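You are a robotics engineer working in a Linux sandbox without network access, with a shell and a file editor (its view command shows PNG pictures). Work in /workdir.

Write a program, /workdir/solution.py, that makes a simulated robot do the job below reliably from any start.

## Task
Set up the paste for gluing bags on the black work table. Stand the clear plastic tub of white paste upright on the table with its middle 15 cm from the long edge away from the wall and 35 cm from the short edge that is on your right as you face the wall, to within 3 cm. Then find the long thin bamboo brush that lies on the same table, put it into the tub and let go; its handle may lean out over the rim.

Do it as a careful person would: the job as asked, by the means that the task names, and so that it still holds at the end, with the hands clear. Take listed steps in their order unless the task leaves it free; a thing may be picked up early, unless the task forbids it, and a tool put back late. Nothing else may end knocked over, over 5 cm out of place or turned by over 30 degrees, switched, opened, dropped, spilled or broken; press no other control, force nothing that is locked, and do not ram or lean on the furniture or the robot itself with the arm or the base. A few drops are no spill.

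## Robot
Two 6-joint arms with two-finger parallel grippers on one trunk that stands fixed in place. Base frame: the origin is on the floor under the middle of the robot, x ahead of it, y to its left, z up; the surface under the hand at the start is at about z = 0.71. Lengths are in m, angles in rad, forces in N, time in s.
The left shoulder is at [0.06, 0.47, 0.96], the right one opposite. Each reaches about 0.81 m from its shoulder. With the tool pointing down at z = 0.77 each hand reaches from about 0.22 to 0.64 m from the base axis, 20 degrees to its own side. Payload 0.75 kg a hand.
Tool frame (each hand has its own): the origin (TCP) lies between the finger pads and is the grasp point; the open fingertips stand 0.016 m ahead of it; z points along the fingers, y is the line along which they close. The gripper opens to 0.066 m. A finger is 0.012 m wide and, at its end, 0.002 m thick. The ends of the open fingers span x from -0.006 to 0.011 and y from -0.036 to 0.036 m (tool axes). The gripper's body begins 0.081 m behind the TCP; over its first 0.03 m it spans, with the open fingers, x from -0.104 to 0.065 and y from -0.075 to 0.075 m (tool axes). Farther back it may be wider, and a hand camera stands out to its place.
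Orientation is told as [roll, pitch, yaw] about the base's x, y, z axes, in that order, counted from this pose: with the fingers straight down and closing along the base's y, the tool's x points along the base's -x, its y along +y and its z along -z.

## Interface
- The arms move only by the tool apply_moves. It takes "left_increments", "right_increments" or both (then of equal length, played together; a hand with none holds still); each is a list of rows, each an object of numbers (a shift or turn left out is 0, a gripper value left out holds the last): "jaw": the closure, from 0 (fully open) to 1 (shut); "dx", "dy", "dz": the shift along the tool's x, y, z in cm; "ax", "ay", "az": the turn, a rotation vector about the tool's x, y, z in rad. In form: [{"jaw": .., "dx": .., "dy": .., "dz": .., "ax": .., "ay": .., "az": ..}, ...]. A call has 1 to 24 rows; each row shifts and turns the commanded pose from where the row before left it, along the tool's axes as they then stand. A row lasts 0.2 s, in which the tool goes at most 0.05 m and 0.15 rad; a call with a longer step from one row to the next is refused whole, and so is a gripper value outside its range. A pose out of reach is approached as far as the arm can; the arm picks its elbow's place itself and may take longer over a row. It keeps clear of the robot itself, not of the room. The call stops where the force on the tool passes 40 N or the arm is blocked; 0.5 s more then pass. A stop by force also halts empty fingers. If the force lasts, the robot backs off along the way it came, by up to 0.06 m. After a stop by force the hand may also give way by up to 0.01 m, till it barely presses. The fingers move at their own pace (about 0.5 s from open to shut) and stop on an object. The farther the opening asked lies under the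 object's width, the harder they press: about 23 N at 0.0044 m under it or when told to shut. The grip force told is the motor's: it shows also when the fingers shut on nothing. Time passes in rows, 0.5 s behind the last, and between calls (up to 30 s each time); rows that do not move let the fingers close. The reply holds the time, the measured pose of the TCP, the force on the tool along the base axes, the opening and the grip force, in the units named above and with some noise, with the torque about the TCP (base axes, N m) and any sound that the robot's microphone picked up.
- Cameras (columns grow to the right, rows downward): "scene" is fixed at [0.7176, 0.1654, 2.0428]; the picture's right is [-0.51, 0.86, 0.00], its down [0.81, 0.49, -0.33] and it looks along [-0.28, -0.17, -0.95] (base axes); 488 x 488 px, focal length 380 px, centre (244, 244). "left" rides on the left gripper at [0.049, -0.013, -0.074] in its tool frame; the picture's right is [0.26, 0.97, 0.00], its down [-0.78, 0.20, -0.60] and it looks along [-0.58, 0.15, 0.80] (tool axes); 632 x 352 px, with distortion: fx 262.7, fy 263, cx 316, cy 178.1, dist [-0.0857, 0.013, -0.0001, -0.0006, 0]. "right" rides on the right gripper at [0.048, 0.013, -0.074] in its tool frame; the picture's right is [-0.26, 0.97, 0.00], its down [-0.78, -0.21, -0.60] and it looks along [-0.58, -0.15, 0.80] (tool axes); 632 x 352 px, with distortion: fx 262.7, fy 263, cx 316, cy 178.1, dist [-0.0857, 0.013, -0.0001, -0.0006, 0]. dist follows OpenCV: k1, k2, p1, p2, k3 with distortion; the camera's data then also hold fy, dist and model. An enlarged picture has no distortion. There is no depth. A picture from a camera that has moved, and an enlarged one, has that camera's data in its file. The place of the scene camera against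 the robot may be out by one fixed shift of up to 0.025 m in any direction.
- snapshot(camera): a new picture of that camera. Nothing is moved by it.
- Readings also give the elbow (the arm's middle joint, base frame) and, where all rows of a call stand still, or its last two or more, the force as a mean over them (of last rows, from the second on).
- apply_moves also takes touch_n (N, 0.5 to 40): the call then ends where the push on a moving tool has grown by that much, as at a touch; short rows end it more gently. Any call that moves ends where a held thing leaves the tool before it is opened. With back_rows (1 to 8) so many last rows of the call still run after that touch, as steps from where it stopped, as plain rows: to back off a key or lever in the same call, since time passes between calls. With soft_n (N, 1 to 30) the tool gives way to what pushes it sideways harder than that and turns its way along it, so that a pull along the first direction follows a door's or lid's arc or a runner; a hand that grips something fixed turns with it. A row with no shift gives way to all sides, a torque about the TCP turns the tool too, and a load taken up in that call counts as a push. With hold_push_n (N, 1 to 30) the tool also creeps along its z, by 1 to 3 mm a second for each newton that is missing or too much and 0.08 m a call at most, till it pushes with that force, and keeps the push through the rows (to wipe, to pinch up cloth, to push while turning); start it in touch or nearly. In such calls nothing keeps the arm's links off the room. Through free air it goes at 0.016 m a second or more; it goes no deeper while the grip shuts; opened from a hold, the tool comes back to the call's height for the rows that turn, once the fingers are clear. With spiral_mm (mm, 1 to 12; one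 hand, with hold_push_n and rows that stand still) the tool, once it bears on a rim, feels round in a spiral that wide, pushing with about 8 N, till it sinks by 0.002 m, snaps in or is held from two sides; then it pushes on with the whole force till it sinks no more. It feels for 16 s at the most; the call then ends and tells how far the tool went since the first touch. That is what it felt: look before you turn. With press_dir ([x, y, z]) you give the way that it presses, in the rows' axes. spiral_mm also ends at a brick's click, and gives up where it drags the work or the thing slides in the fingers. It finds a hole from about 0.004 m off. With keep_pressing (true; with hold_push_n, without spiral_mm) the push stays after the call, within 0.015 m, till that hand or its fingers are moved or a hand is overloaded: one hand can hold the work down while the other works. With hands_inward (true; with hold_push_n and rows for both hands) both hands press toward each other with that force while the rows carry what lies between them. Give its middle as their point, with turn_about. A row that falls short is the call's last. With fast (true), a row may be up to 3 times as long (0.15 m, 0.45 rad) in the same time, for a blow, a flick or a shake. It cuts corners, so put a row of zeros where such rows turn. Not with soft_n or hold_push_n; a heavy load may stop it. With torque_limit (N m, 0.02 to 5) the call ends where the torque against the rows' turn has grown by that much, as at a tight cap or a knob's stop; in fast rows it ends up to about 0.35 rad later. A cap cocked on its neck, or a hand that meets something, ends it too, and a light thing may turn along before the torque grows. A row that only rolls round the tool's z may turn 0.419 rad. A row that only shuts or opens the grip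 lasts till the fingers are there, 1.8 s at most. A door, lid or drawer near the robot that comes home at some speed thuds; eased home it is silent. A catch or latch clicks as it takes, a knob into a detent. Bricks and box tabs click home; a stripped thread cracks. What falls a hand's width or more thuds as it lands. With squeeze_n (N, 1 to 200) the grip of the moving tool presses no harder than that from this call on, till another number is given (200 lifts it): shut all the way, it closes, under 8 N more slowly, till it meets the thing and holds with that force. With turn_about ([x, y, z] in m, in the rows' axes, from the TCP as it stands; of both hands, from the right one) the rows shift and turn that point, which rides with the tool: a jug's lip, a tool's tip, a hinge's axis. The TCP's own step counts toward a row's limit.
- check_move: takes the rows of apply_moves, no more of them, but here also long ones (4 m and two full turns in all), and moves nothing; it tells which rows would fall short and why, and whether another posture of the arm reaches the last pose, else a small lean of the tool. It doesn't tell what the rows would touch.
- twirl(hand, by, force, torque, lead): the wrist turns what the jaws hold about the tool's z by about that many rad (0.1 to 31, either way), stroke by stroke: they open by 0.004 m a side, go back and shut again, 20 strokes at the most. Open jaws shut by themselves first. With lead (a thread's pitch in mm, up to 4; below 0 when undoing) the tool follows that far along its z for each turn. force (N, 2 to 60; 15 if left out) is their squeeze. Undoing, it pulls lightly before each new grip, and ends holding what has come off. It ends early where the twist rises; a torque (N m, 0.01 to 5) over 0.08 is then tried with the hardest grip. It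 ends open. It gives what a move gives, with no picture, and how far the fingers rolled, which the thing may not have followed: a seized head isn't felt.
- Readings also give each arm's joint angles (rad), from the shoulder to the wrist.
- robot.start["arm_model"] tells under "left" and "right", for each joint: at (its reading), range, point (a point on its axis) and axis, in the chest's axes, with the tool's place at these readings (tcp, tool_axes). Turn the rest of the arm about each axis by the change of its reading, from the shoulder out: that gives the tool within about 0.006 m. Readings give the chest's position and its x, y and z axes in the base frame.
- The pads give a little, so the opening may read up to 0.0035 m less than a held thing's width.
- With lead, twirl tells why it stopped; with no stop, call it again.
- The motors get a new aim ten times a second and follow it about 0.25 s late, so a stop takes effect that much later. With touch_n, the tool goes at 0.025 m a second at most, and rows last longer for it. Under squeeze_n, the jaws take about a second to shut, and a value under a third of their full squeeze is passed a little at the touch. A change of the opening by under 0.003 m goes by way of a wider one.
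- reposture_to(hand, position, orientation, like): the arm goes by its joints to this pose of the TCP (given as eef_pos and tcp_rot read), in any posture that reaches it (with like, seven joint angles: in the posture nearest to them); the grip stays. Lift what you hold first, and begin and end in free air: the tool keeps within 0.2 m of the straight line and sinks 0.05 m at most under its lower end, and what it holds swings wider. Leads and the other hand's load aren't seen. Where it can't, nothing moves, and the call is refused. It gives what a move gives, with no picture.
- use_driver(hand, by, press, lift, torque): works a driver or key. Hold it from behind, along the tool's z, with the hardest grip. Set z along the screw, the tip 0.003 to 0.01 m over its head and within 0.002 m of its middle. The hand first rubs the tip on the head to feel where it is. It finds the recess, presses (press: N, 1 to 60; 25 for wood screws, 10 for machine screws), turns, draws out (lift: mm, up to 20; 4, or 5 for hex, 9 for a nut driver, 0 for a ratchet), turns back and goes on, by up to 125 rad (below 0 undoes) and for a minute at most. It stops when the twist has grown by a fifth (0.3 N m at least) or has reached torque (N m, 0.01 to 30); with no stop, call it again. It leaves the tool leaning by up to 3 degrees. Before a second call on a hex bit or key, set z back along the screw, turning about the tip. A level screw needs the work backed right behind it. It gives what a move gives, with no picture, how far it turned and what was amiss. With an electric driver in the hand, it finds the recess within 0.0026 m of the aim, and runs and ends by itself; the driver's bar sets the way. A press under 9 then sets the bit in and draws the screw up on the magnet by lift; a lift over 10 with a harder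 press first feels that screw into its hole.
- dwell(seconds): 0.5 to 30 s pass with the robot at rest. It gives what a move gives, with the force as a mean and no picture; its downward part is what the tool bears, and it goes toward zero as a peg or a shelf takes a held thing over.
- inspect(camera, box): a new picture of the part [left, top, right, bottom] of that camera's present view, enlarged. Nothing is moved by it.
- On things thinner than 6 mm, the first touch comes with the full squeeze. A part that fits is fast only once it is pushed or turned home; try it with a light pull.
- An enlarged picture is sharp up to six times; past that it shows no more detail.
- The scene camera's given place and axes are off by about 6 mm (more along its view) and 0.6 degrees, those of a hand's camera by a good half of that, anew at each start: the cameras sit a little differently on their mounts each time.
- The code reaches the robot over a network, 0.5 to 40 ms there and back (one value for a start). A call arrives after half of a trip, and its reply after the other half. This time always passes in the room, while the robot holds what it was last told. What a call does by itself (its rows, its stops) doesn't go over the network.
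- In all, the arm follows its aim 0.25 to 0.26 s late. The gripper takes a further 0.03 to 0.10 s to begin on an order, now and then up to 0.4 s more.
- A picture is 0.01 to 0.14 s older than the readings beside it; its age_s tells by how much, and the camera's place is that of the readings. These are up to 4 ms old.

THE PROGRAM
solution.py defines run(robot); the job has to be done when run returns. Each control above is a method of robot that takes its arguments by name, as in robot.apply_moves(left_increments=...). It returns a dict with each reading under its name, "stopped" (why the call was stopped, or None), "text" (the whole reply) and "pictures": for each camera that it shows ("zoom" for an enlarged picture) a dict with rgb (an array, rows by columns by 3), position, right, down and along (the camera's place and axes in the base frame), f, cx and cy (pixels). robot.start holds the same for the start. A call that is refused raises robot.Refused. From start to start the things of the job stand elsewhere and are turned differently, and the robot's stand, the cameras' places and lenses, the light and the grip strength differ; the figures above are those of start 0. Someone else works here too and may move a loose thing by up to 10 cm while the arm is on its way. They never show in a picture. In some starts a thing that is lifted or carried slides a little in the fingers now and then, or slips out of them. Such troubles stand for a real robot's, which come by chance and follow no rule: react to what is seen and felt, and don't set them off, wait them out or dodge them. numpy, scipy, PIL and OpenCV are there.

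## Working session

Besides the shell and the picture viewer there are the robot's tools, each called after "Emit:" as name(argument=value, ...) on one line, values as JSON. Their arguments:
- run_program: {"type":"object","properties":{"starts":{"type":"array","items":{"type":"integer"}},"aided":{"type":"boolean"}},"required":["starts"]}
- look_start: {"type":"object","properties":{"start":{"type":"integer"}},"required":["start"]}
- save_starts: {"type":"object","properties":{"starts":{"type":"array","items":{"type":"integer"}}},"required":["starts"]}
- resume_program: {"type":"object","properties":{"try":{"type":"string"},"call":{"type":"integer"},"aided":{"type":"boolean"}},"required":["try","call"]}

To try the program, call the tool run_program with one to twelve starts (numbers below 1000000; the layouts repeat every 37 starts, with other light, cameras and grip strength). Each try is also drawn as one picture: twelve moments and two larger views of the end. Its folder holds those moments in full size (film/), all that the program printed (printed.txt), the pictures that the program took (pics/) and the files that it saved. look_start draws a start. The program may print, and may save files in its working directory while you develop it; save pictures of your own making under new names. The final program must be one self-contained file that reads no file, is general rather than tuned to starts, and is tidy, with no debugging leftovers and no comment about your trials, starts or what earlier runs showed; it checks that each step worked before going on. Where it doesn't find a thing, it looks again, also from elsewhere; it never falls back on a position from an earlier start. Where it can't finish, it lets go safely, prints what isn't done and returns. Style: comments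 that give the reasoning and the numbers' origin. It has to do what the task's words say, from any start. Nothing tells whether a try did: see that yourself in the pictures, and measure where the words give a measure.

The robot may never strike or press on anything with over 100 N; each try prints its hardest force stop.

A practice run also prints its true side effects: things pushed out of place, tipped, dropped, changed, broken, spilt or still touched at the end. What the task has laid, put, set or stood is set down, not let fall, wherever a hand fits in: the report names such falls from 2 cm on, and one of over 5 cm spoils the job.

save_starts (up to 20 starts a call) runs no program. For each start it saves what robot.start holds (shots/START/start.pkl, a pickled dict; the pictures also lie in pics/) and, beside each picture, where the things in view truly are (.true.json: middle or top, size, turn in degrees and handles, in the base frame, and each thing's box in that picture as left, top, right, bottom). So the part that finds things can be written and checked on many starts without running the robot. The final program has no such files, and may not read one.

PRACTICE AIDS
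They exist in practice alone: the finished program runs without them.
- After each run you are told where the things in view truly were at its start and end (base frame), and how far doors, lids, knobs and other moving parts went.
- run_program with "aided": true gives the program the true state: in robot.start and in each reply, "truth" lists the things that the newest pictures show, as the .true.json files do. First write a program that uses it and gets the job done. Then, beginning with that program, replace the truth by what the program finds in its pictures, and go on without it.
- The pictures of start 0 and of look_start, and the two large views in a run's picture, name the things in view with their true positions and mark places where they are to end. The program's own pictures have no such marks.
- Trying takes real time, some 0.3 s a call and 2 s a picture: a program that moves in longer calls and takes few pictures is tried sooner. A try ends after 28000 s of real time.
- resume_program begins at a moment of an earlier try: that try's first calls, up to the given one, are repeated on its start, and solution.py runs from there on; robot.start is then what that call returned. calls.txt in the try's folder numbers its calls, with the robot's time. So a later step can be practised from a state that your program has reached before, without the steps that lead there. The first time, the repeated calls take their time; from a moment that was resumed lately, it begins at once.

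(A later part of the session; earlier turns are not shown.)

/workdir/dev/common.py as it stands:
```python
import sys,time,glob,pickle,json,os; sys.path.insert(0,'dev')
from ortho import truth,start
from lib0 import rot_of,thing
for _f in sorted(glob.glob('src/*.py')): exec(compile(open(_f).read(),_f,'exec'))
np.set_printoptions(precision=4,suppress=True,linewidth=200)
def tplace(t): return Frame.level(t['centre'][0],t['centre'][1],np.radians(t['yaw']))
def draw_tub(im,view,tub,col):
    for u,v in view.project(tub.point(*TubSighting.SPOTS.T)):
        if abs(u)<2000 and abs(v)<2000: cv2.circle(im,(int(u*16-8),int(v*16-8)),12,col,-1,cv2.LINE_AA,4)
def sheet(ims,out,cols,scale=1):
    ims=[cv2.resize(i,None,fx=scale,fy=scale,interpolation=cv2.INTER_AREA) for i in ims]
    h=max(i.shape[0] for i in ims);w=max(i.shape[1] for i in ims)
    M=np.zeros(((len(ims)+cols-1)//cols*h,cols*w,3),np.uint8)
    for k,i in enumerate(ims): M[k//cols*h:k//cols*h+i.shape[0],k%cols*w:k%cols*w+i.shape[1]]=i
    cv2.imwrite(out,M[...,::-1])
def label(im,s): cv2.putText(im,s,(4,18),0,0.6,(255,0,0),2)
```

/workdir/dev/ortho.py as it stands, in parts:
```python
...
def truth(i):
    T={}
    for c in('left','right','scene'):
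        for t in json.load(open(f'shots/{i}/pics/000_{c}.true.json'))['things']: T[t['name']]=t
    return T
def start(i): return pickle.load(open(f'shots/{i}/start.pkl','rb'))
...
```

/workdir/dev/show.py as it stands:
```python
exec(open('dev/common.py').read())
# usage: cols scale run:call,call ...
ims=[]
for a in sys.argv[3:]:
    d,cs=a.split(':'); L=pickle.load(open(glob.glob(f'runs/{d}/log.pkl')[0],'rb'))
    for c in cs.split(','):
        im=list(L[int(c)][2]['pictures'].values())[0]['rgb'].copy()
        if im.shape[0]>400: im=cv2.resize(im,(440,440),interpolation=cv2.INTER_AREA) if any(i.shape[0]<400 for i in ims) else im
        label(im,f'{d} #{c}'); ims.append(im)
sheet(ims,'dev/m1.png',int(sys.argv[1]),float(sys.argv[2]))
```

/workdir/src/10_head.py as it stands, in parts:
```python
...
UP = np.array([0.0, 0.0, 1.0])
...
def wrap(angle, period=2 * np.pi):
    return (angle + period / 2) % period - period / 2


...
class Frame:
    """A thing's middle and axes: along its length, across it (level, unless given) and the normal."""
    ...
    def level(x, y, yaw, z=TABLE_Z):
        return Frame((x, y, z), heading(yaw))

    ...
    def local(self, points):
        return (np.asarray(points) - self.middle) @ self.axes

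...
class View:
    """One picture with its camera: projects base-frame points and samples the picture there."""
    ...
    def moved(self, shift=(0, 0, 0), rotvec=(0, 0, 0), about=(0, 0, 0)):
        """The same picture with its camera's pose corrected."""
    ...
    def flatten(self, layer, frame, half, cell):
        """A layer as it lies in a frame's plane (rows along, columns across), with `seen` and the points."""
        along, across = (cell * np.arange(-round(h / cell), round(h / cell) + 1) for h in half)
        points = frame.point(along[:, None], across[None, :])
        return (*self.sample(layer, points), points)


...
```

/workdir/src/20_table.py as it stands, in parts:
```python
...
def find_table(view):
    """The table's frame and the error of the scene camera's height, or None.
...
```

View /workdir/dev/m1.png

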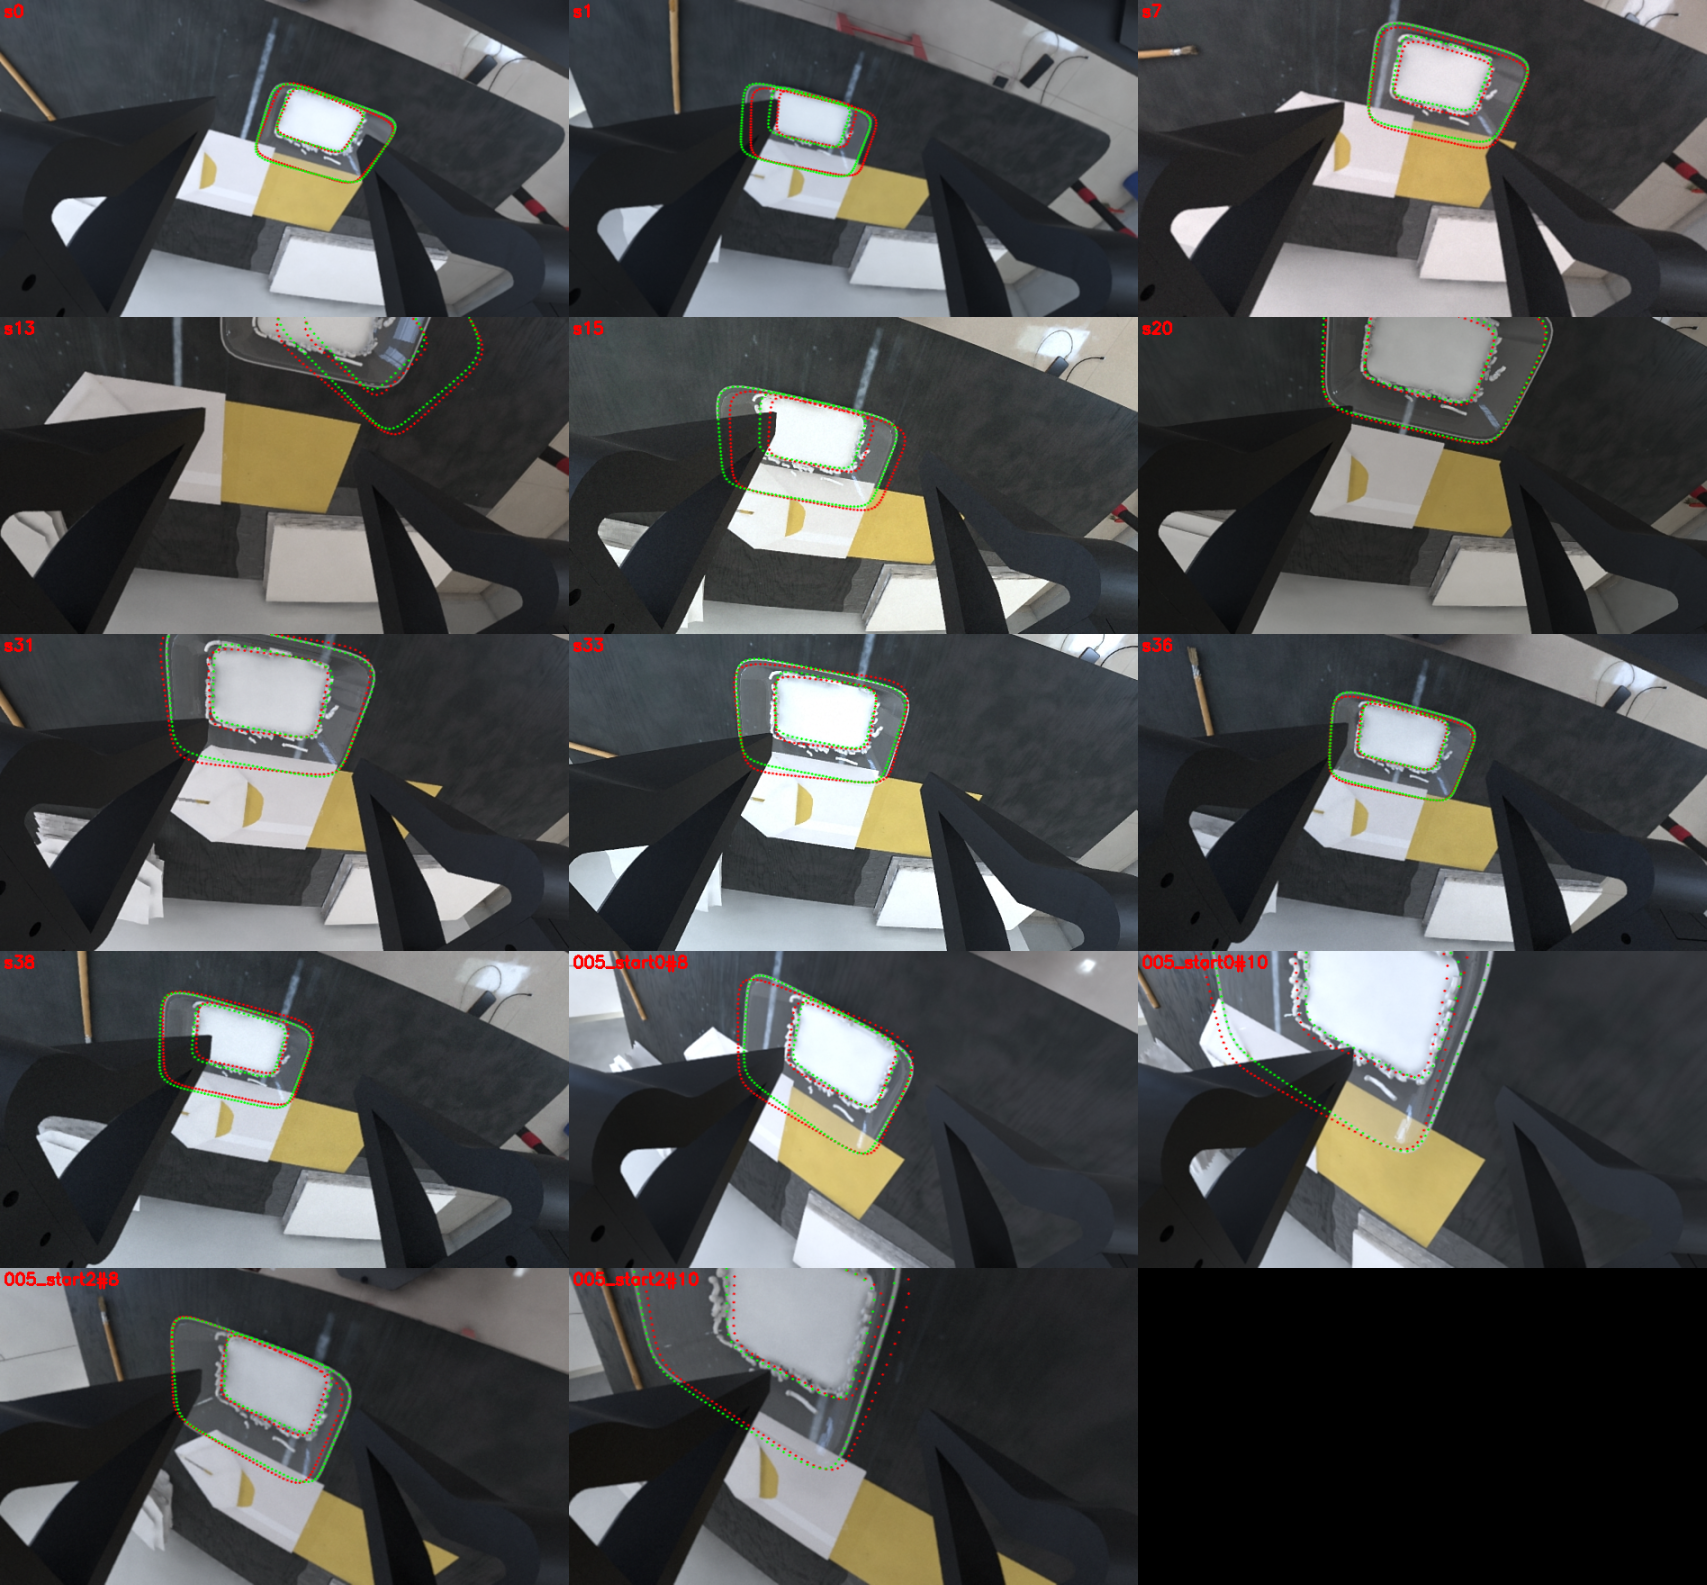

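```bash
cd /workdir && python3 dev/t_tubh.py; cat runs/005_start2/trace.txt | cut -c1-260
```

```text
s0 1 0 [14.  9.  4.] -3.4 [-1.4 -0.2] 46 [0.48] 0.1
s1 1 0 [-16.  -6.   3.] -2.9 [0.8 1.1] 23 [0.29] 0.1
s2 1 0 [  2. -10.   6.] 2.3 [-1.1  0.1] 65 [1.02] 0.1
s3 1 0 [-16.   6.  -0.] -0.5 [2.7 4.7] 72 [1.0] 0.1
s4 1 0 [-14.   6.  16.] -0.3 [0.1 3. ] 75 [1.0] 0.1
s5 1 0 [  8. -17.  -4.] -1.1 [-1.1  0.8] 86 [1.02] 0.1
s6 1 0 [-12.  17.   8.] -1.9 [2.2 4.3] 71 [1.0] 0.1
s7 1 0 [ 8. 15.  4.] 0.4 [ 3.  -2.1] 74 [0.65] 0.1
s8 1 0 [-3. -2.  2.] -2.9 [0.1 2.3] 71 [1.0] 0.1
s9 1 0 [ 6. 12.  2.] 1.8 [ 1.4 -1.7] 116 [1.0] 0.1
s10 1 0 [-4. 13.  6.] 2.9 [-0.2 -0.4] 77 [0.77] 0.1
s11 1 0 [13. -3. -0.] 0.4 [-2.6 -0.1] 106 [0.96] 0.1
s12 1 0 [ 2. 12. -2.] 2.8 [-0.  -1.9] 115 [1.0] 0.1
s13 1 0 [ 8. 59. -1.] -26.1 [ 0.9 -0.1] 5 [0.07] 0.1
s14 1 0 [ 6. 10.  3.] -2.5 [1.1 4.8] 72 [0.72] 0.1
s15 1 0 [  1. -13.   0.] 0.3 [1.1 0.1] 38 [0.43] 0.1
s16 1 0 [-1. -9.  3.] -0.1 [ 0.7 -1. ] 108 [1.0] 0.1
s17 1 0 [ 7. 11.  1.] 6.6 [-0.7 -4.8] 68 [0.72] 0.1
s18 1 0 [-7. 18. -7.] -4.3 [0.9 3. ] 69 [1.0] 0.1
s19 1 0 [14.  7.  1.] -2.4 [-0.8 -3.3] 104 [0.97] 0.1
s20 1 0 [ -5. -15.   1.] 0.0 [-1.1 -2.1] 27 [0.38] 0.1
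s21 1 0 [-15.   6.   5.] 0.4 [1.1 2.7] 92 [0.98] 0.1
s22 1 0 [ 4. -9. -4.] -1.4 [-1.5 -0.3] 64 [0.73] 0.1
s23 1 0 [12. -9.  0.] -2.4 [1.  1.6] 105 [0.96] 0.1
s24 1 0 [  3. -17.  -1.] 2.6 [-0.6 -0.7] 112 [1.0] 0.1
s25 1 0 [  1. -15.  -2.] 1.0 [-0.   2.4] 66 [1.0] 0.1
s26 1 0 [ -3. -10.   4.] 2.3 [ 0.5 -1. ] 103 [0.98] 0.1
s27 1 0 [-12.   1.   2.] -0.0 [1.2 3.6] 71 [1.0] 0.1
s28 1 0 [-16.   3.   4.] 2.2 [2.3 2.5] 72 [1.0] 0.1
s29 1 0 [15.  8.  1.] -2.6 [ 0.2 -0. ] 75 [0.74] 0.1
s30 1 0 [ 6. -2.  7.] 2.8 [-1. -3.] 81 [1.01] 0.1
s31 1 0 [ -1. -13.  -1.] 3.4 [-1.6 -2.7] 55 [0.65] 0.1
s32 1 0 [14.  0.  5.] -1.8 [-1.7  2.1] 53 [0.73] 0.1
s33 1 0 [10.  2. -3.] 3.1 [-2.1 -2.5] 49 [0.49] 0.1
s34 none
s35 1 0 [ 7. -7.  6.] 3.3 [-1.   0.4] 83 [1.0] 0.1
s36 1 0 [ 8. -6. -3.] -0.2 [-1.9  1.7] 69 [0.7] 0.1
s37 1 0 [16. 13. 13.] -3.8 [ 1.6 -0.8] 68 [0.7] 0.1
s38 1 0 [-17.  -1.  -1.] -2.4 [1.7 1. ] 53 [0.57] 0.1
s39 1 0 [  4. -14.   5.] 1.7 [-1.6 -0.5] 65 [1.0] 0.1
005_start0#8 1 0 [-9. -8. -1.] -4.2 [-2.7 -0.8] 51 [0.52] 0.1
005_start0#10 1 0 [-12.  -1.  -3.] -5.1 [-1.  -0.4] 36 [0.82] 0.1
005_start0#42 none
005_start2#8 1 0 [8. 1. 4.] 2.1 [ 0.8 -1.8] 42 [0.46] 0.1
005_start2#10 1 0 [12. -1.  4.] 1.4 [ 0.1 -0.1] 31 [0.69] 0.1
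005_start2#44 none
#1 apply t=2.5 l [0.12, 0.2186, 1.0203] o=0.066 F=[4.3, -13.1, 3.3]
#2 apply t=4.7 r [0.1226, -0.2185, 1.0154] o=0.066 F=[3.4, 11.1, 4.3]
#3 snaps scene
#4 inspe
#5 inspe
survey tub [0.3681 0.038  0.71  ] 449.4699016874183 0.8333333333333334 brush [ 0.4602 -0.2991  0.7157] -172.48584908958884 0.22000000001067785 [np.float32(0.7603212), np.float32(0.026900958)]
#6 check every row is in reach
can True
#7 apply t=9.3 l [0.2754, 0.1241, 0.9086] o=0.066 F=[-8.9, 10.9, -0.2]
#8 snaps left
see_tub [ 2.5321 -3.4665  5.6324] 2.8939502707576876 [ 0.2356 -1.1902  0.    ] 0.46236559139784944
#9 apply t=10.9 l [0.3625, 0.1503, 0.8224] o=0.066 F=[-10.2, 8.6, 4.7]
#10 snaps left
see_tub [-17.0698  16.1604  48.0502] 0.404711936573156 [-11.1629  -0.6598   0.    ] 0.5555555555555556
#11 apply t=12.1 l [0.351, 0.1445, 0.8163] o=0.066 F=[10.8, -7.3, -3.5]
#12 apply t=12.8 l [0.3473, 0.1456, 0.8155] o=0.066 F=[13.6, -9.0, -8.1]
#13 apply t=13.5 l [0.3478, 0.145, 0.8187] o=0.066 F=[8.1, -5.6, -8.1]
#14 apply t=14.6 l [0.3479, 0.1455, 0.8188] o=0.0 F=[3.2, -2.0, -8.8]
#15 snaps left
#16 apply t=15.6 l [0.3445, 0.1477, 0.8332] o=0.0 F=[-2.9, -0.1, -11.6]
#17 snaps left
#18 apply t=17.5 l [0.3751, 0.0092, 0.8499] o=0.0 F=[-13.0, 14.1, 1.2]
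#19 snaps left
#20 apply t=18.9 l [0.378, 0.0059, 0.8286] o=0.0 F=[-1.1, 1.0, 5.3]
#21 apply t=19.6 l [0.3775, 0.0064, 0.8214] o=0.0 F=[2.4, -2.2, 5.9]
#22 apply t=21.4 l [0.3772, 0.0063, 0.8206] o=0.0497 F=[5.8, -6.0, 1.6]
#23 apply t=22.7 l [0.3739, 0.038, 0.8708] o=0.0497 F=[13.5, -15.3, -5.3]
#24 apply t=25.2 l [0.1236, 0.2148, 1.0185] o=0.0497 F=[4.0, -12.7, 3.7]
#25 snaps scene
#26 inspe
#27 inspe
survey tub [0.3681 0.038  0.71  ] 449.45975430240577 0.825 brush [ 0.4602 -0.2991  0.7157] -172.48605634072246 0.2200000000075937 [np.float32(0.7632836), np.float32(0.032662183)]
tub off [-136.8308  -28.1828]
#28 apply t=31.8 r [0.4445, -0.2858, 0.8382] o=0.066 F=[-11.8, -5.5, 1.8]
#29 snaps right
see_brush [-2.4988 16.1189] -0.5061755974726512 [False, True] 0.12600000002453962
#30 apply t=32.8 r [0.4538, -0.2993, 0.7736] o=0.04 F=[3.6, 1.9, 4.2]
#31 snaps right
see_brush [ 2.0006 -2.8906] -0.37615881429433784 [False, True] 0.14200000423569023
#32 apply t=34.0 r [0.4521, -0.2983, 0.7448] o=0.04 F=[0.5, 0.3, 4.7]
#33 apply t=34.7 r [0.4492, -0.298, 0.739] o=0.04 F=[2.3, -0.7, 4.7]
#34 apply t=37.2 r [0.4473, -0.2987, 0.7272] o=0.04 F=[-0.3, -0.7, 6.3] push
#35 apply t=38.1 r [0.4478, -0.2985, 0.7271] o=0.02 F=[0.8, 0.6, 5.2]
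#36 apply t=39.5 r [0.4473, -0.2985, 0.7258] o=0.02 F=[-2.8, -2.0, 10.8] push
#37 apply t=40.4 r [0.4481, -0.2999, 0.7257] o=0.0086 F=[-0.5, -0.2, 11.3] | B [0.456, -0.297, 0.715] y-173 t1 z0.709
#38 snaps right
#39 apply t=41.7 r [0.4423, -0.3014, 0.7466] o=0.0097 F=[10.2, 3.4, -10.1] | B [0.45, -0.298, 0.736] y-173 t4 z0.722
#40 snaps right
#41 apply t=47.1 r [0.3696, -0.0597, 0.8729] o=0.0086 F=[-13.0, -21.8, -0.9] | B [0.368, -0.067, 0.86] y107 t8 z0.842
#42 apply t=48.2 r [0.3598, -0.03, 0.8723] o=0.0086 F=[-2.7, -6.3, 2.0] | B [0.361, -0.03, 0.871] y97 t7 z0.851
#43 snaps scene
#44 snaps right
see_tub [  6.8645 -21.1345  -5.9896] -1.1814963055656484 [7.9699 3.3136 0.    ] 0.9024390243902439
#45 apply t=50.2 r [0.3605, -0.0512, 0.7879] o=0.0086 F=[9.2, 15.7, -0.4] | T [0.363, 0.028, 0.756] y-88 t10 z0.703 | B [0.357, -0.06, 0.776] y96 t11 z0.746
#46 snaps right
#47 apply t=51.5 r [0.3647, -0.0454, 0.7798] o=0.0086 F=[-5.3, -6.0, 13.1] | T [0.363, 0.024, 0.761] y-87 t17 z0.699 | B [0.361, -0.054, 0.767] y96 t10 z0.74
#48 apply t=52.2 r [0.3635, -0.0361, 0.7794] o=0.0086 F=[-9.6, -22.7, 14.5] | T [0.369, 0.031, 0.76] y-94 t15 z0.699 | B [0.359, -0.045, 0.767] y89 t11 z0.737
#49 apply t=53.0 r [0.3602, -0.0326, 0.7791] o=0.0086 F=[-8.0, -23.9, 14.0] | T [0.366, 0.035, 0.761] y-94 t16 z0.698 | B [0.355, -0.041, 0.767] y89 t10 z0.739
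#50 snaps right
#51 apply t=53.9 r [0.3516, -0.0306, 0.7678] o=0.0306 F=[2.8, 4.4, 5.0] | T [0.364, 0.042, 0.745] y-95 t0 z0.71 | B [0.357, -0.007, 0.766] y90 t23 z0.711
#52 apply t=54.6 r [0.3516, -0.0307, 0.7702] o=0.0306 F=[-15.2, -25.6, 3.6] | T [0.363, 0.041, 0.745] y-95 t0 z0.71 | B [0.357, -0.008, 0.766] y90 t23 z0.711
TROUBLE the right arm stopped: short of its aim
```

```bash
cd /workdir && python3 -c "
import pickle
L=pickle.load(open('runs/005_start2/log.pkl','rb'))
for c in (45,51,52): print(c,len(list(L[c][1].values())[0]),L[c][2]['text'][:1500],'\n')
print(L[52][2]['truth'])
"; python3 dev/show.py 3 0.9 005_start2:38,40,44,46,50 005_start0:42
```

```text
45 6 clock: 50.2
left_eef_pos: [0.1214, 0.2179, 1.019]
left_tcp_rot: [0.005, -0.007, 0.002]
left_ft_force: [1.5, -4.6, -1.5]
left_ft_torque: [-0.12, 0.02, 0.01]
left_opening: 0.0497
left_grip_force: 0.0
left_joint angles: [1.337, -0.316, 0.0, 2.037, -0.009, 1.424, 1.34]
left_elbow: [0.0518, 0.5061, 1.2638]
right_eef_pos: [0.3605, -0.0512, 0.7879]
right_tcp_rot: [0.061, 0.406, 1.667]
right_ft_force: [9.2, 15.7, -0.4]
right_ft_torque: [-0.43, 0.08, -0.03]
right_opening: 0.0086
right_grip_force: 33.6
right_joint angles: [1.021, 1.093, 0.0, 0.726, -0.192, 1.688, -0.62]
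right_elbow: [0.213, -0.2189, 1.045]
right joints allow a turn about the tool's z of: [3.665, -2.443]
chest position: [-0.0, 0.0, 0.9599]
chest axes: [[1.0, 0.0, 0.0], [0.0, 1.0, 0.0], [0.0, 0.0, 1.0]] 

51 1 clock: 53.9
left_eef_pos: [0.1214, 0.218, 1.0192]
left_tcp_rot: [0.004, -0.009, 0.002]
left_ft_force: [1.1, -4.1, 0.0]
left_mean force: [1.25, -4.4, -0.93]
left_ft_torque: [-0.04, 0.02, 0.01]
left_opening: 0.0497
left_grip_force: 0.0
left_joint angles: [1.339, -0.318, 0.0, 2.037, -0.009, 1.424, 1.34]
left_elbow: [0.0511, 0.506, 1.264]
right_eef_pos: [0.3516, -0.0306, 0.7678]
right_tcp_rot: [0.007, 0.409, 1.547]
right_ft_force: [2.8, 4.4, 5.0]
right_mean force: [0.18, -1.65, 6.47]
right_ft_torque: [-0.4, 0.06, -0.07]
right_opening: 0.0306
right_grip_force: 0.0
right_joint angles: [1.054, 1.216, 0.0, 0.546, -0.185, 1.744, -0.49]
right_elbow: [0.2089, -0.207, 1.0081]
right joints allow a turn about the tool's z of: [3.491, -2.443]
chest position: [-0.0, 0.0, 0.9599]
chest axes: [[1.0, 0.0, 0.0], [0.0, 1.0, 0.0], [0.0, 0.0, 1.0]] 

52 6 clock: 54.6
left_eef_pos: [0.1214, 0.218, 1.0192]
left_tcp_rot: [0.004, -0.009, 0.002]
left_ft_force: [1.3, -5.5, -0.6]
left_ft_torque: [-0.08, 0.03, -0.04]
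left_opening: 0.0497
left_grip_force: 0.0
left_joint angles: [1.339, -0.318, 0.0, 2.037, -0.009, 1.424, 1.34]
left_elbow: [0.0511, 0.506, 1.264]
right_eef_pos: [0.3516, -0.0307, 0.7702]
right_tcp_rot: [0.011, 0.414, 1.548]
right_ft_force: [-15.2, -25.6, 3.6]
right_ft_torque: [0.32, -0.31, 0.03]
right_opening: 0.0306
right_grip_force: 0.0
right_joint angles: [1.054, 1.222, 0.0, 0.529, -0.187, 1.761, -0.494]
right_elbow: [0.2088, -0.2068, 1.0071]
right hand out of reach, approached as far as the arm can: row 1 (row 1: joint 2 at its end (1 is at the shoulder); short by 0.007 m and 0.0 rad)
right joints allow a turn about the tool's z of: [3.491, -2.443]
chest position: [-0.0, 0.0, 0.9599]
chest axes: [[1.0, 0.0, 0.0], [0.0, 1.0, 0.0], [0.0, 0.0, 1.0]] 

[{'name': 'clear paste tub', 'centre': [0.363, 0.041, 0.745], 'size': [0.203, 0.138, 0.071], 'yaw': -95.0, 'tilt': 0, 'foot_top_z': [0.71, 0.781]}, {'name': 'black work table', 'top': [0.61, 0.15, 0.71], 'size': [1.16, 0.717], 'yaw': -90.0}, {'name': 'bamboo paste brush', 'centre': [0.357, -0.008, 0.766], 'size': [0.26, 0.012, 0.011], 'yaw': 90.0, 'tilt': 23, 'foot_top_z': [0.711, 0.822]}, {'name': 'unfinished paper bag', 'centre': [0.598, 0.015, 0.712], 'corners': [[0.703, -0.05, 0.712], [0.703, 0.15, 0.711], [0.493, 0.15, 0.711], [0.503, -0.061, 0.711]], 'top_z': 0.718, 'own_corners': [[0.594, -0.05, 0.716], [0.602, -0.05, 0.716], [0.703, 0.15, 0.711], [0.493, 0.15, 0.711]], 'lies_open': 0.85}, {'name': 'yellow card former', 'centre': [0.598, 0.142, 0.711], 'size': [0.201, 0.445, 0.001], 'yaw': 0.0, 'tilt': 0, 'foot_top_z': [0.71, 0.712]}]
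```

View /workdir/dev/m1.png

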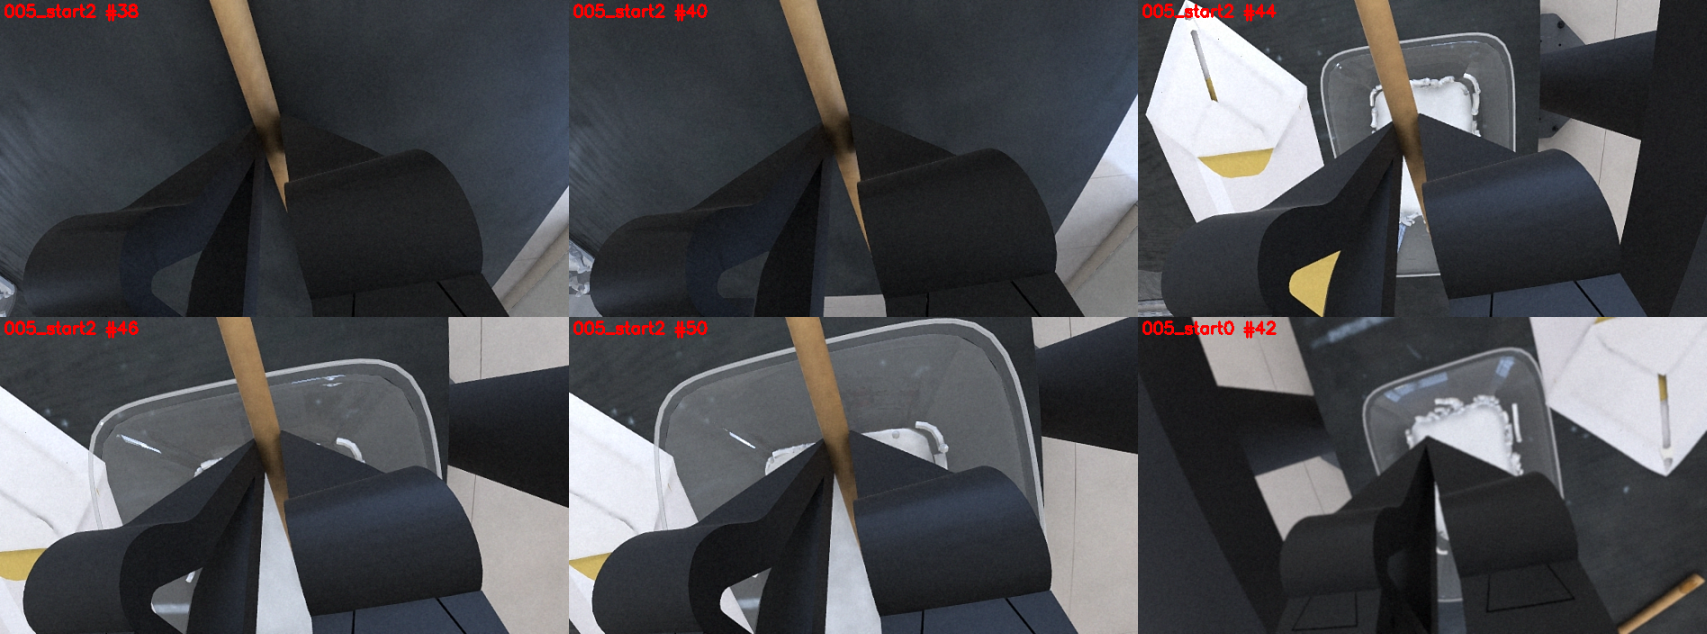

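```bash
cd /workdir && python3 -c "
import pickle,numpy as np
L=pickle.load(open('runs/005_start2/log.pkl','rb'))
m=L[0][2]['arm_model']
for s in m:
    print(s)
    for k,v in m[s].items(): print('  ',k,v)
print([k for k in L[52][2]])
for c,l in enumerate(L):
    if l[0]=='apply_moves':
        h='left' if 'left_increments' in l[1] else 'right'
        print(c,h,l[2][h+'_joint angles'])
" | head -70
```

```text
left
   at [0.95347, 0.51993, 0.0, 1.13534, 0.00175, 1.49837, 0.94963]
   range [[-3.05433, 3.05433], [-1.81514, 1.22173], [0.0, 0.0], [0.03491, 3.10669], [-3.05433, 3.05433], [-1.8326, 2.19911], [-3.05433, 3.05433]]
   point [[0.06, 0.47, -0.048], [0.06, 0.47, 0.0], [0.06, 0.47, 0.0], [0.1762, 0.3063, 0.2308], [0.2915, 0.1438, 0.2139], [0.3492, 0.0626, 0.2055], [0.3483, 0.0635, 0.1008]]
   axis [[0.0, 0.0, -1.0], [0.8155, 0.5788, 0.0], [0.0, 0.0, 0.0], [0.8155, 0.5788, 0.0], [-0.5768, 0.8126, 0.0843], [0.8154, 0.5789, -0.0017], [0.0084, -0.0088, 0.9999]]
   slides [False, False, False, False, False, False, False]
   tcp [0.3476, 0.0643, 0.0058]
   tool_axes [[-1.0, 0.003, 0.0076], [0.0031, 1.0, 0.0088], [-0.0076, 0.0088, -0.9999]]
right
   at [0.60144, 0.10018, 0.0, 1.57464, -0.00035, 1.47672, 0.59935]
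   range [[-3.05433, 3.05433], [-1.81514, 1.22173], [0.0, 0.0], [0.03491, 3.10669], [-3.05433, 3.05433], [-1.8326, 2.19911], [-3.05433, 3.05433]]
   point [[0.06, -0.47, -0.0481], [0.06, -0.47, 0.0], [0.06, -0.47, 0.0], [0.1336, -0.4195, 0.2925], [0.2976, -0.3069, 0.2717], [0.3796, -0.2507, 0.2613], [0.3788, -0.2513, 0.1566]]
   axis [[0.0, 0.0, 1.0], [-0.5658, 0.8245, 0.0], [0.0, 0.0, 0.0], [-0.5658, 0.8245, 0.0], [0.8201, 0.5627, -0.104], [-0.5658, 0.8245, -0.0004], [-0.0081, -0.006, -1.0]]
   slides [False, False, False, False, False, False, False]
   tcp [0.3781, -0.2519, 0.0616]
   tool_axes [[-1.0, -0.0012, 0.0073], [-0.0012, 1.0, -0.006], [-0.0073, -0.006, -1.0]]
['stopped', 'text', 'clock', 'left_eef_pos', 'left_tcp_rot', 'left_ft_force', 'left_ft_torque', 'left_opening', 'left_grip_force', 'left_joint angles', 'left_elbow', 'right_eef_pos', 'right_tcp_rot', 'right_ft_force', 'right_ft_torque', 'right_opening', 'right_grip_force', 'right_joint angles', 'right_elbow', 'right hand out of reach, approached as far as the arm can', "right joints allow a turn about the tool's z of", 'chest position', 'chest axes', 'truth', 'pictures']
1 left [1.34, -0.321, 0.0, 2.037, -0.005, 1.426, 1.342]
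2 right [1.332, -0.305, 0.0, 2.04, -0.007, 1.424, 1.337]
7 left [0.869, 0.087, 0.0, 2.073, 0.492, 0.674, 0.511]
9 left [0.653, 0.386, 0.0, 1.988, 0.71, 0.571, 0.119]
11 left [0.684, 0.389, 0.0, 2.009, 0.723, 0.543, 0.138]
12 left [0.689, 0.382, 0.0, 2.023, 0.73, 0.532, 0.14]
13 left [0.691, 0.374, 0.0, 2.025, 0.723, 0.532, 0.152]
14 left [0.691, 0.374, 0.0, 2.023, 0.716, 0.532, 0.164]
16 left [0.689, 0.337, 0.0, 2.012, 0.653, 0.592, 0.23]
18 left [0.871, 0.606, 0.0, 1.471, 0.435, 0.721, 0.642]
20 left [0.871, 0.654, 0.0, 1.466, 0.457, 0.677, 0.609]
21 left [0.873, 0.667, 0.0, 1.466, 0.461, 0.674, 0.607]
22 left [0.873, 0.668, 0.0, 1.466, 0.463, 0.67, 0.604]
23 left [0.834, 0.517, 0.0, 1.546, 0.429, 0.771, 0.616]
24 left [1.332, -0.309, 0.0, 2.032, -0.007, 1.414, 1.337]
28 right [0.447, 0.428, 0.0, 1.747, -0.002, 0.963, -2.822]
30 right [0.408, 0.565, 0.0, 1.773, -0.002, 0.792, -2.855]
32 right [0.41, 0.63, 0.0, 1.777, 0.007, 0.723, -2.852]
33 right [0.417, 0.642, 0.0, 1.78, -0.002, 0.716, -2.84]
34 right [0.417, 0.67, 0.0, 1.782, -0.002, 0.693, -2.84]
35 right [0.417, 0.67, 0.0, 1.782, -0.002, 0.689, -2.84]
36 right [0.417, 0.672, 0.0, 1.782, -0.002, 0.688, -2.84]
37 right [0.414, 0.674, 0.0, 1.782, -0.005, 0.686, -2.84]
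39 right [0.415, 0.621, 0.0, 1.785, -0.002, 0.764, -2.84]
41 right [0.993, 0.902, 0.0, 0.796, -0.182, 1.735, -0.859]
42 right [1.042, 1.185, 0.0, 0.255, -0.208, 2.04, -0.691]
45 right [1.021, 1.093, 0.0, 0.726, -0.192, 1.688, -0.62]
47 right [1.021, 1.1, 0.0, 0.733, -0.192, 1.634, -0.609]
48 right [1.033, 1.183, 0.0, 0.569, -0.199, 1.737, -0.496]
49 right [1.042, 1.204, 0.0, 0.531, -0.199, 1.759, -0.49]
51 right [1.054, 1.216, 0.0, 0.546, -0.185, 1.744, -0.49]
52 right [1.054, 1.222, 0.0, 0.529, -0.187, 1.761, -0.494]
```

```bash
cd /workdir && cat > dev/q.py <<'EOF'
exec(open('dev/common.py').read())
C={}
ims=[]
for i in range(40):
    s=start(i);T=truth(i);tb=T['black work table']
    v=View(s['pictures']['scene'])
    P,dz=find_table(v); C[i]=(P.middle,P.yaw,dz)
    TP=Frame.level(*tb['top'][:2],np.radians(tb['yaw']))
    b=T['bamboo paste brush']
    print(i,((P.middle-tb['top'])*1000).round(0)[:2],round(np.degrees(wrap(P.yaw-TP.yaw)),2),round(dz*1000),'brush',TP.local(b['centre'])[:2].round(3),round(np.degrees(wrap(np.radians(b['yaw'])-TP.yaw))),'tub',TP.local(T['clear paste tub']['centre'])[:2].round(3))
    if i in (11,26,17,24,1,10):
        im=v.moved(shift=dz*UP).flatten(v.rgb,P,(0.7,0.45),0.002)[0]
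        im=np.ascontiguousarray(np.clip(im,0,255).astype(np.uint8).transpose(1,0,2)[::-1]);label(im,str(i));ims.append(im)
pickle.dump(C,open('dev/tables.pkl','wb'))
sheet(ims,'dev/m1.png',2,1)
EOF
python3 dev/q.py
```

```text
0 [ 5. 26.] 0.06 5 brush [ 0.534 -0.138] -55 tub [-0.065 -0.208]
1 [-9. -0.] 0.23 2 brush [ 0.385 -0.229] 85 tub [ 0.127 -0.203]
2 [ 7. -1.] -0.49 12 brush [ 0.45  -0.154] -82 tub [ 0.115 -0.246]
3 [-15. -40.] -0.52 -14 brush [ 0.381 -0.054] -159 tub [ 0.055 -0.283]
4 [11. -4.] -0.28 8 brush [ 0.509 -0.12 ] 13 tub [-0.121 -0.258]
5 [-13.   1.] 0.15 8 brush [ 0.485 -0.128] 115 tub [ 0.093 -0.253]
6 [ 6. -7.] 0.46 7 brush [ 0.366 -0.045] -161 tub [-0.08  -0.271]
7 [ -4. -20.] -0.1 -7 brush [ 0.496 -0.13 ] -165 tub [-0.028 -0.203]
8 [-30.  15.] -0.16 2 brush [ 0.412 -0.185] -96 tub [ 0.047 -0.292]
9 [ -7. -13.] 0.09 7 brush [ 0.4   -0.142] -81 tub [ 0.008 -0.259]
10 [-10.   0.] 0.55 3 brush [ 0.418 -0.202] -91 tub [-0.054 -0.288]
11 [5. 8.] 0.14 4 brush [ 0.453 -0.007] -179 tub [-0.047 -0.258]
12 [-26. -29.] 0.13 16 brush [ 0.457 -0.106] -89 tub [ 0.034 -0.259]
13 [-1.  8.] -0.34 12 brush [ 0.546 -0.071] 67 tub [-0.108 -0.258]
14 [ 4. 11.] -0.04 -5 brush [ 0.551 -0.122] 114 tub [ 0.072 -0.223]
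15 [-21. -34.] 0.23 -2 brush [ 0.513 -0.109] -90 tub [ 0.125 -0.192]
16 [  8. -10.] -0.03 -1 brush [ 0.503 -0.217] -85 tub [-0.113 -0.275]
17 [-16.  36.] -0.3 -4 brush [ 0.416 -0.035] -157 tub [ 0.033 -0.233]
18 [ 12. -12.] -0.37 7 brush [ 0.448 -0.046] 14 tub [ 0.032 -0.307]
19 [-10. -16.] -0.54 -6 brush [ 0.552 -0.151] -86 tub [-0.044 -0.273]
20 [-22.   4.] -0.08 22 brush [ 0.514 -0.218] 58 tub [ 0.061 -0.248]
21 [ 14. -22.] -0.13 2 brush [ 0.514 -0.139] 113 tub [-0.08  -0.313]
22 [-28. -23.] -0.12 -8 brush [ 0.547 -0.122] -60 tub [ 0.11  -0.218]
23 [-8.  6.] 0.18 -2 brush [ 0.456 -0.107] -132 tub [-0.113 -0.227]
24 [ -6. -19.] -0.05 -4 brush [ 0.429 -0.039] -2 tub [-0.003 -0.3  ]
25 [-14. -25.] -0.74 1 brush [ 0.413 -0.072] 173 tub [ 0.113 -0.253]
26 [7. 6.] -0.33 -1 brush [ 0.407 -0.018] -176 tub [ 0.055 -0.252]
27 [ -3. -23.] 0.15 2 brush [ 0.394 -0.08 ] -81 tub [-0.013 -0.26 ]
28 [ 15. -13.] -0.08 -2 brush [ 0.508 -0.18 ] -109 tub [-0.091 -0.229]
29 [ 7. -1.] -0.26 5 brush [ 0.451 -0.191] -80 tub [-0.133 -0.204]
30 [ -4. -12.] -0.42 6 brush [ 0.423 -0.065] -179 tub [ 0.045 -0.278]
31 [-12.   2.] 0.06 0 brush [ 0.49 -0.13] 100 tub [ 0.128 -0.214]
32 [ -4. -26.] -0.27 -2 brush [ 0.508 -0.157] 144 tub [-0.124 -0.232]
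33 [-27.   4.] 0.31 21 brush [ 0.507 -0.057] 172 tub [ 0.109 -0.205]
34 [ 19. -28.] 0.02 -3 brush [ 0.43  -0.194] 93 tub [-0.078 -0.3  ]
35 [ 11. -31.] -0.29 -1 brush [ 0.462 -0.125] 103 tub [ 0.013 -0.252]
36 [-15.  -9.] 0.04 8 brush [ 0.425 -0.157] -88 tub [ 0.074 -0.218]
37 [-23. -13.] 0.27 4 brush [ 0.534 -0.137] -55 tub [-0.065 -0.207]
38 [12. 13.] -0.29 -1 brush [ 0.385 -0.229] 85 tub [ 0.127 -0.203]
39 [  2. -17.] -0.98 12 brush [ 0.45  -0.154] -82 tub [ 0.115 -0.246]
```

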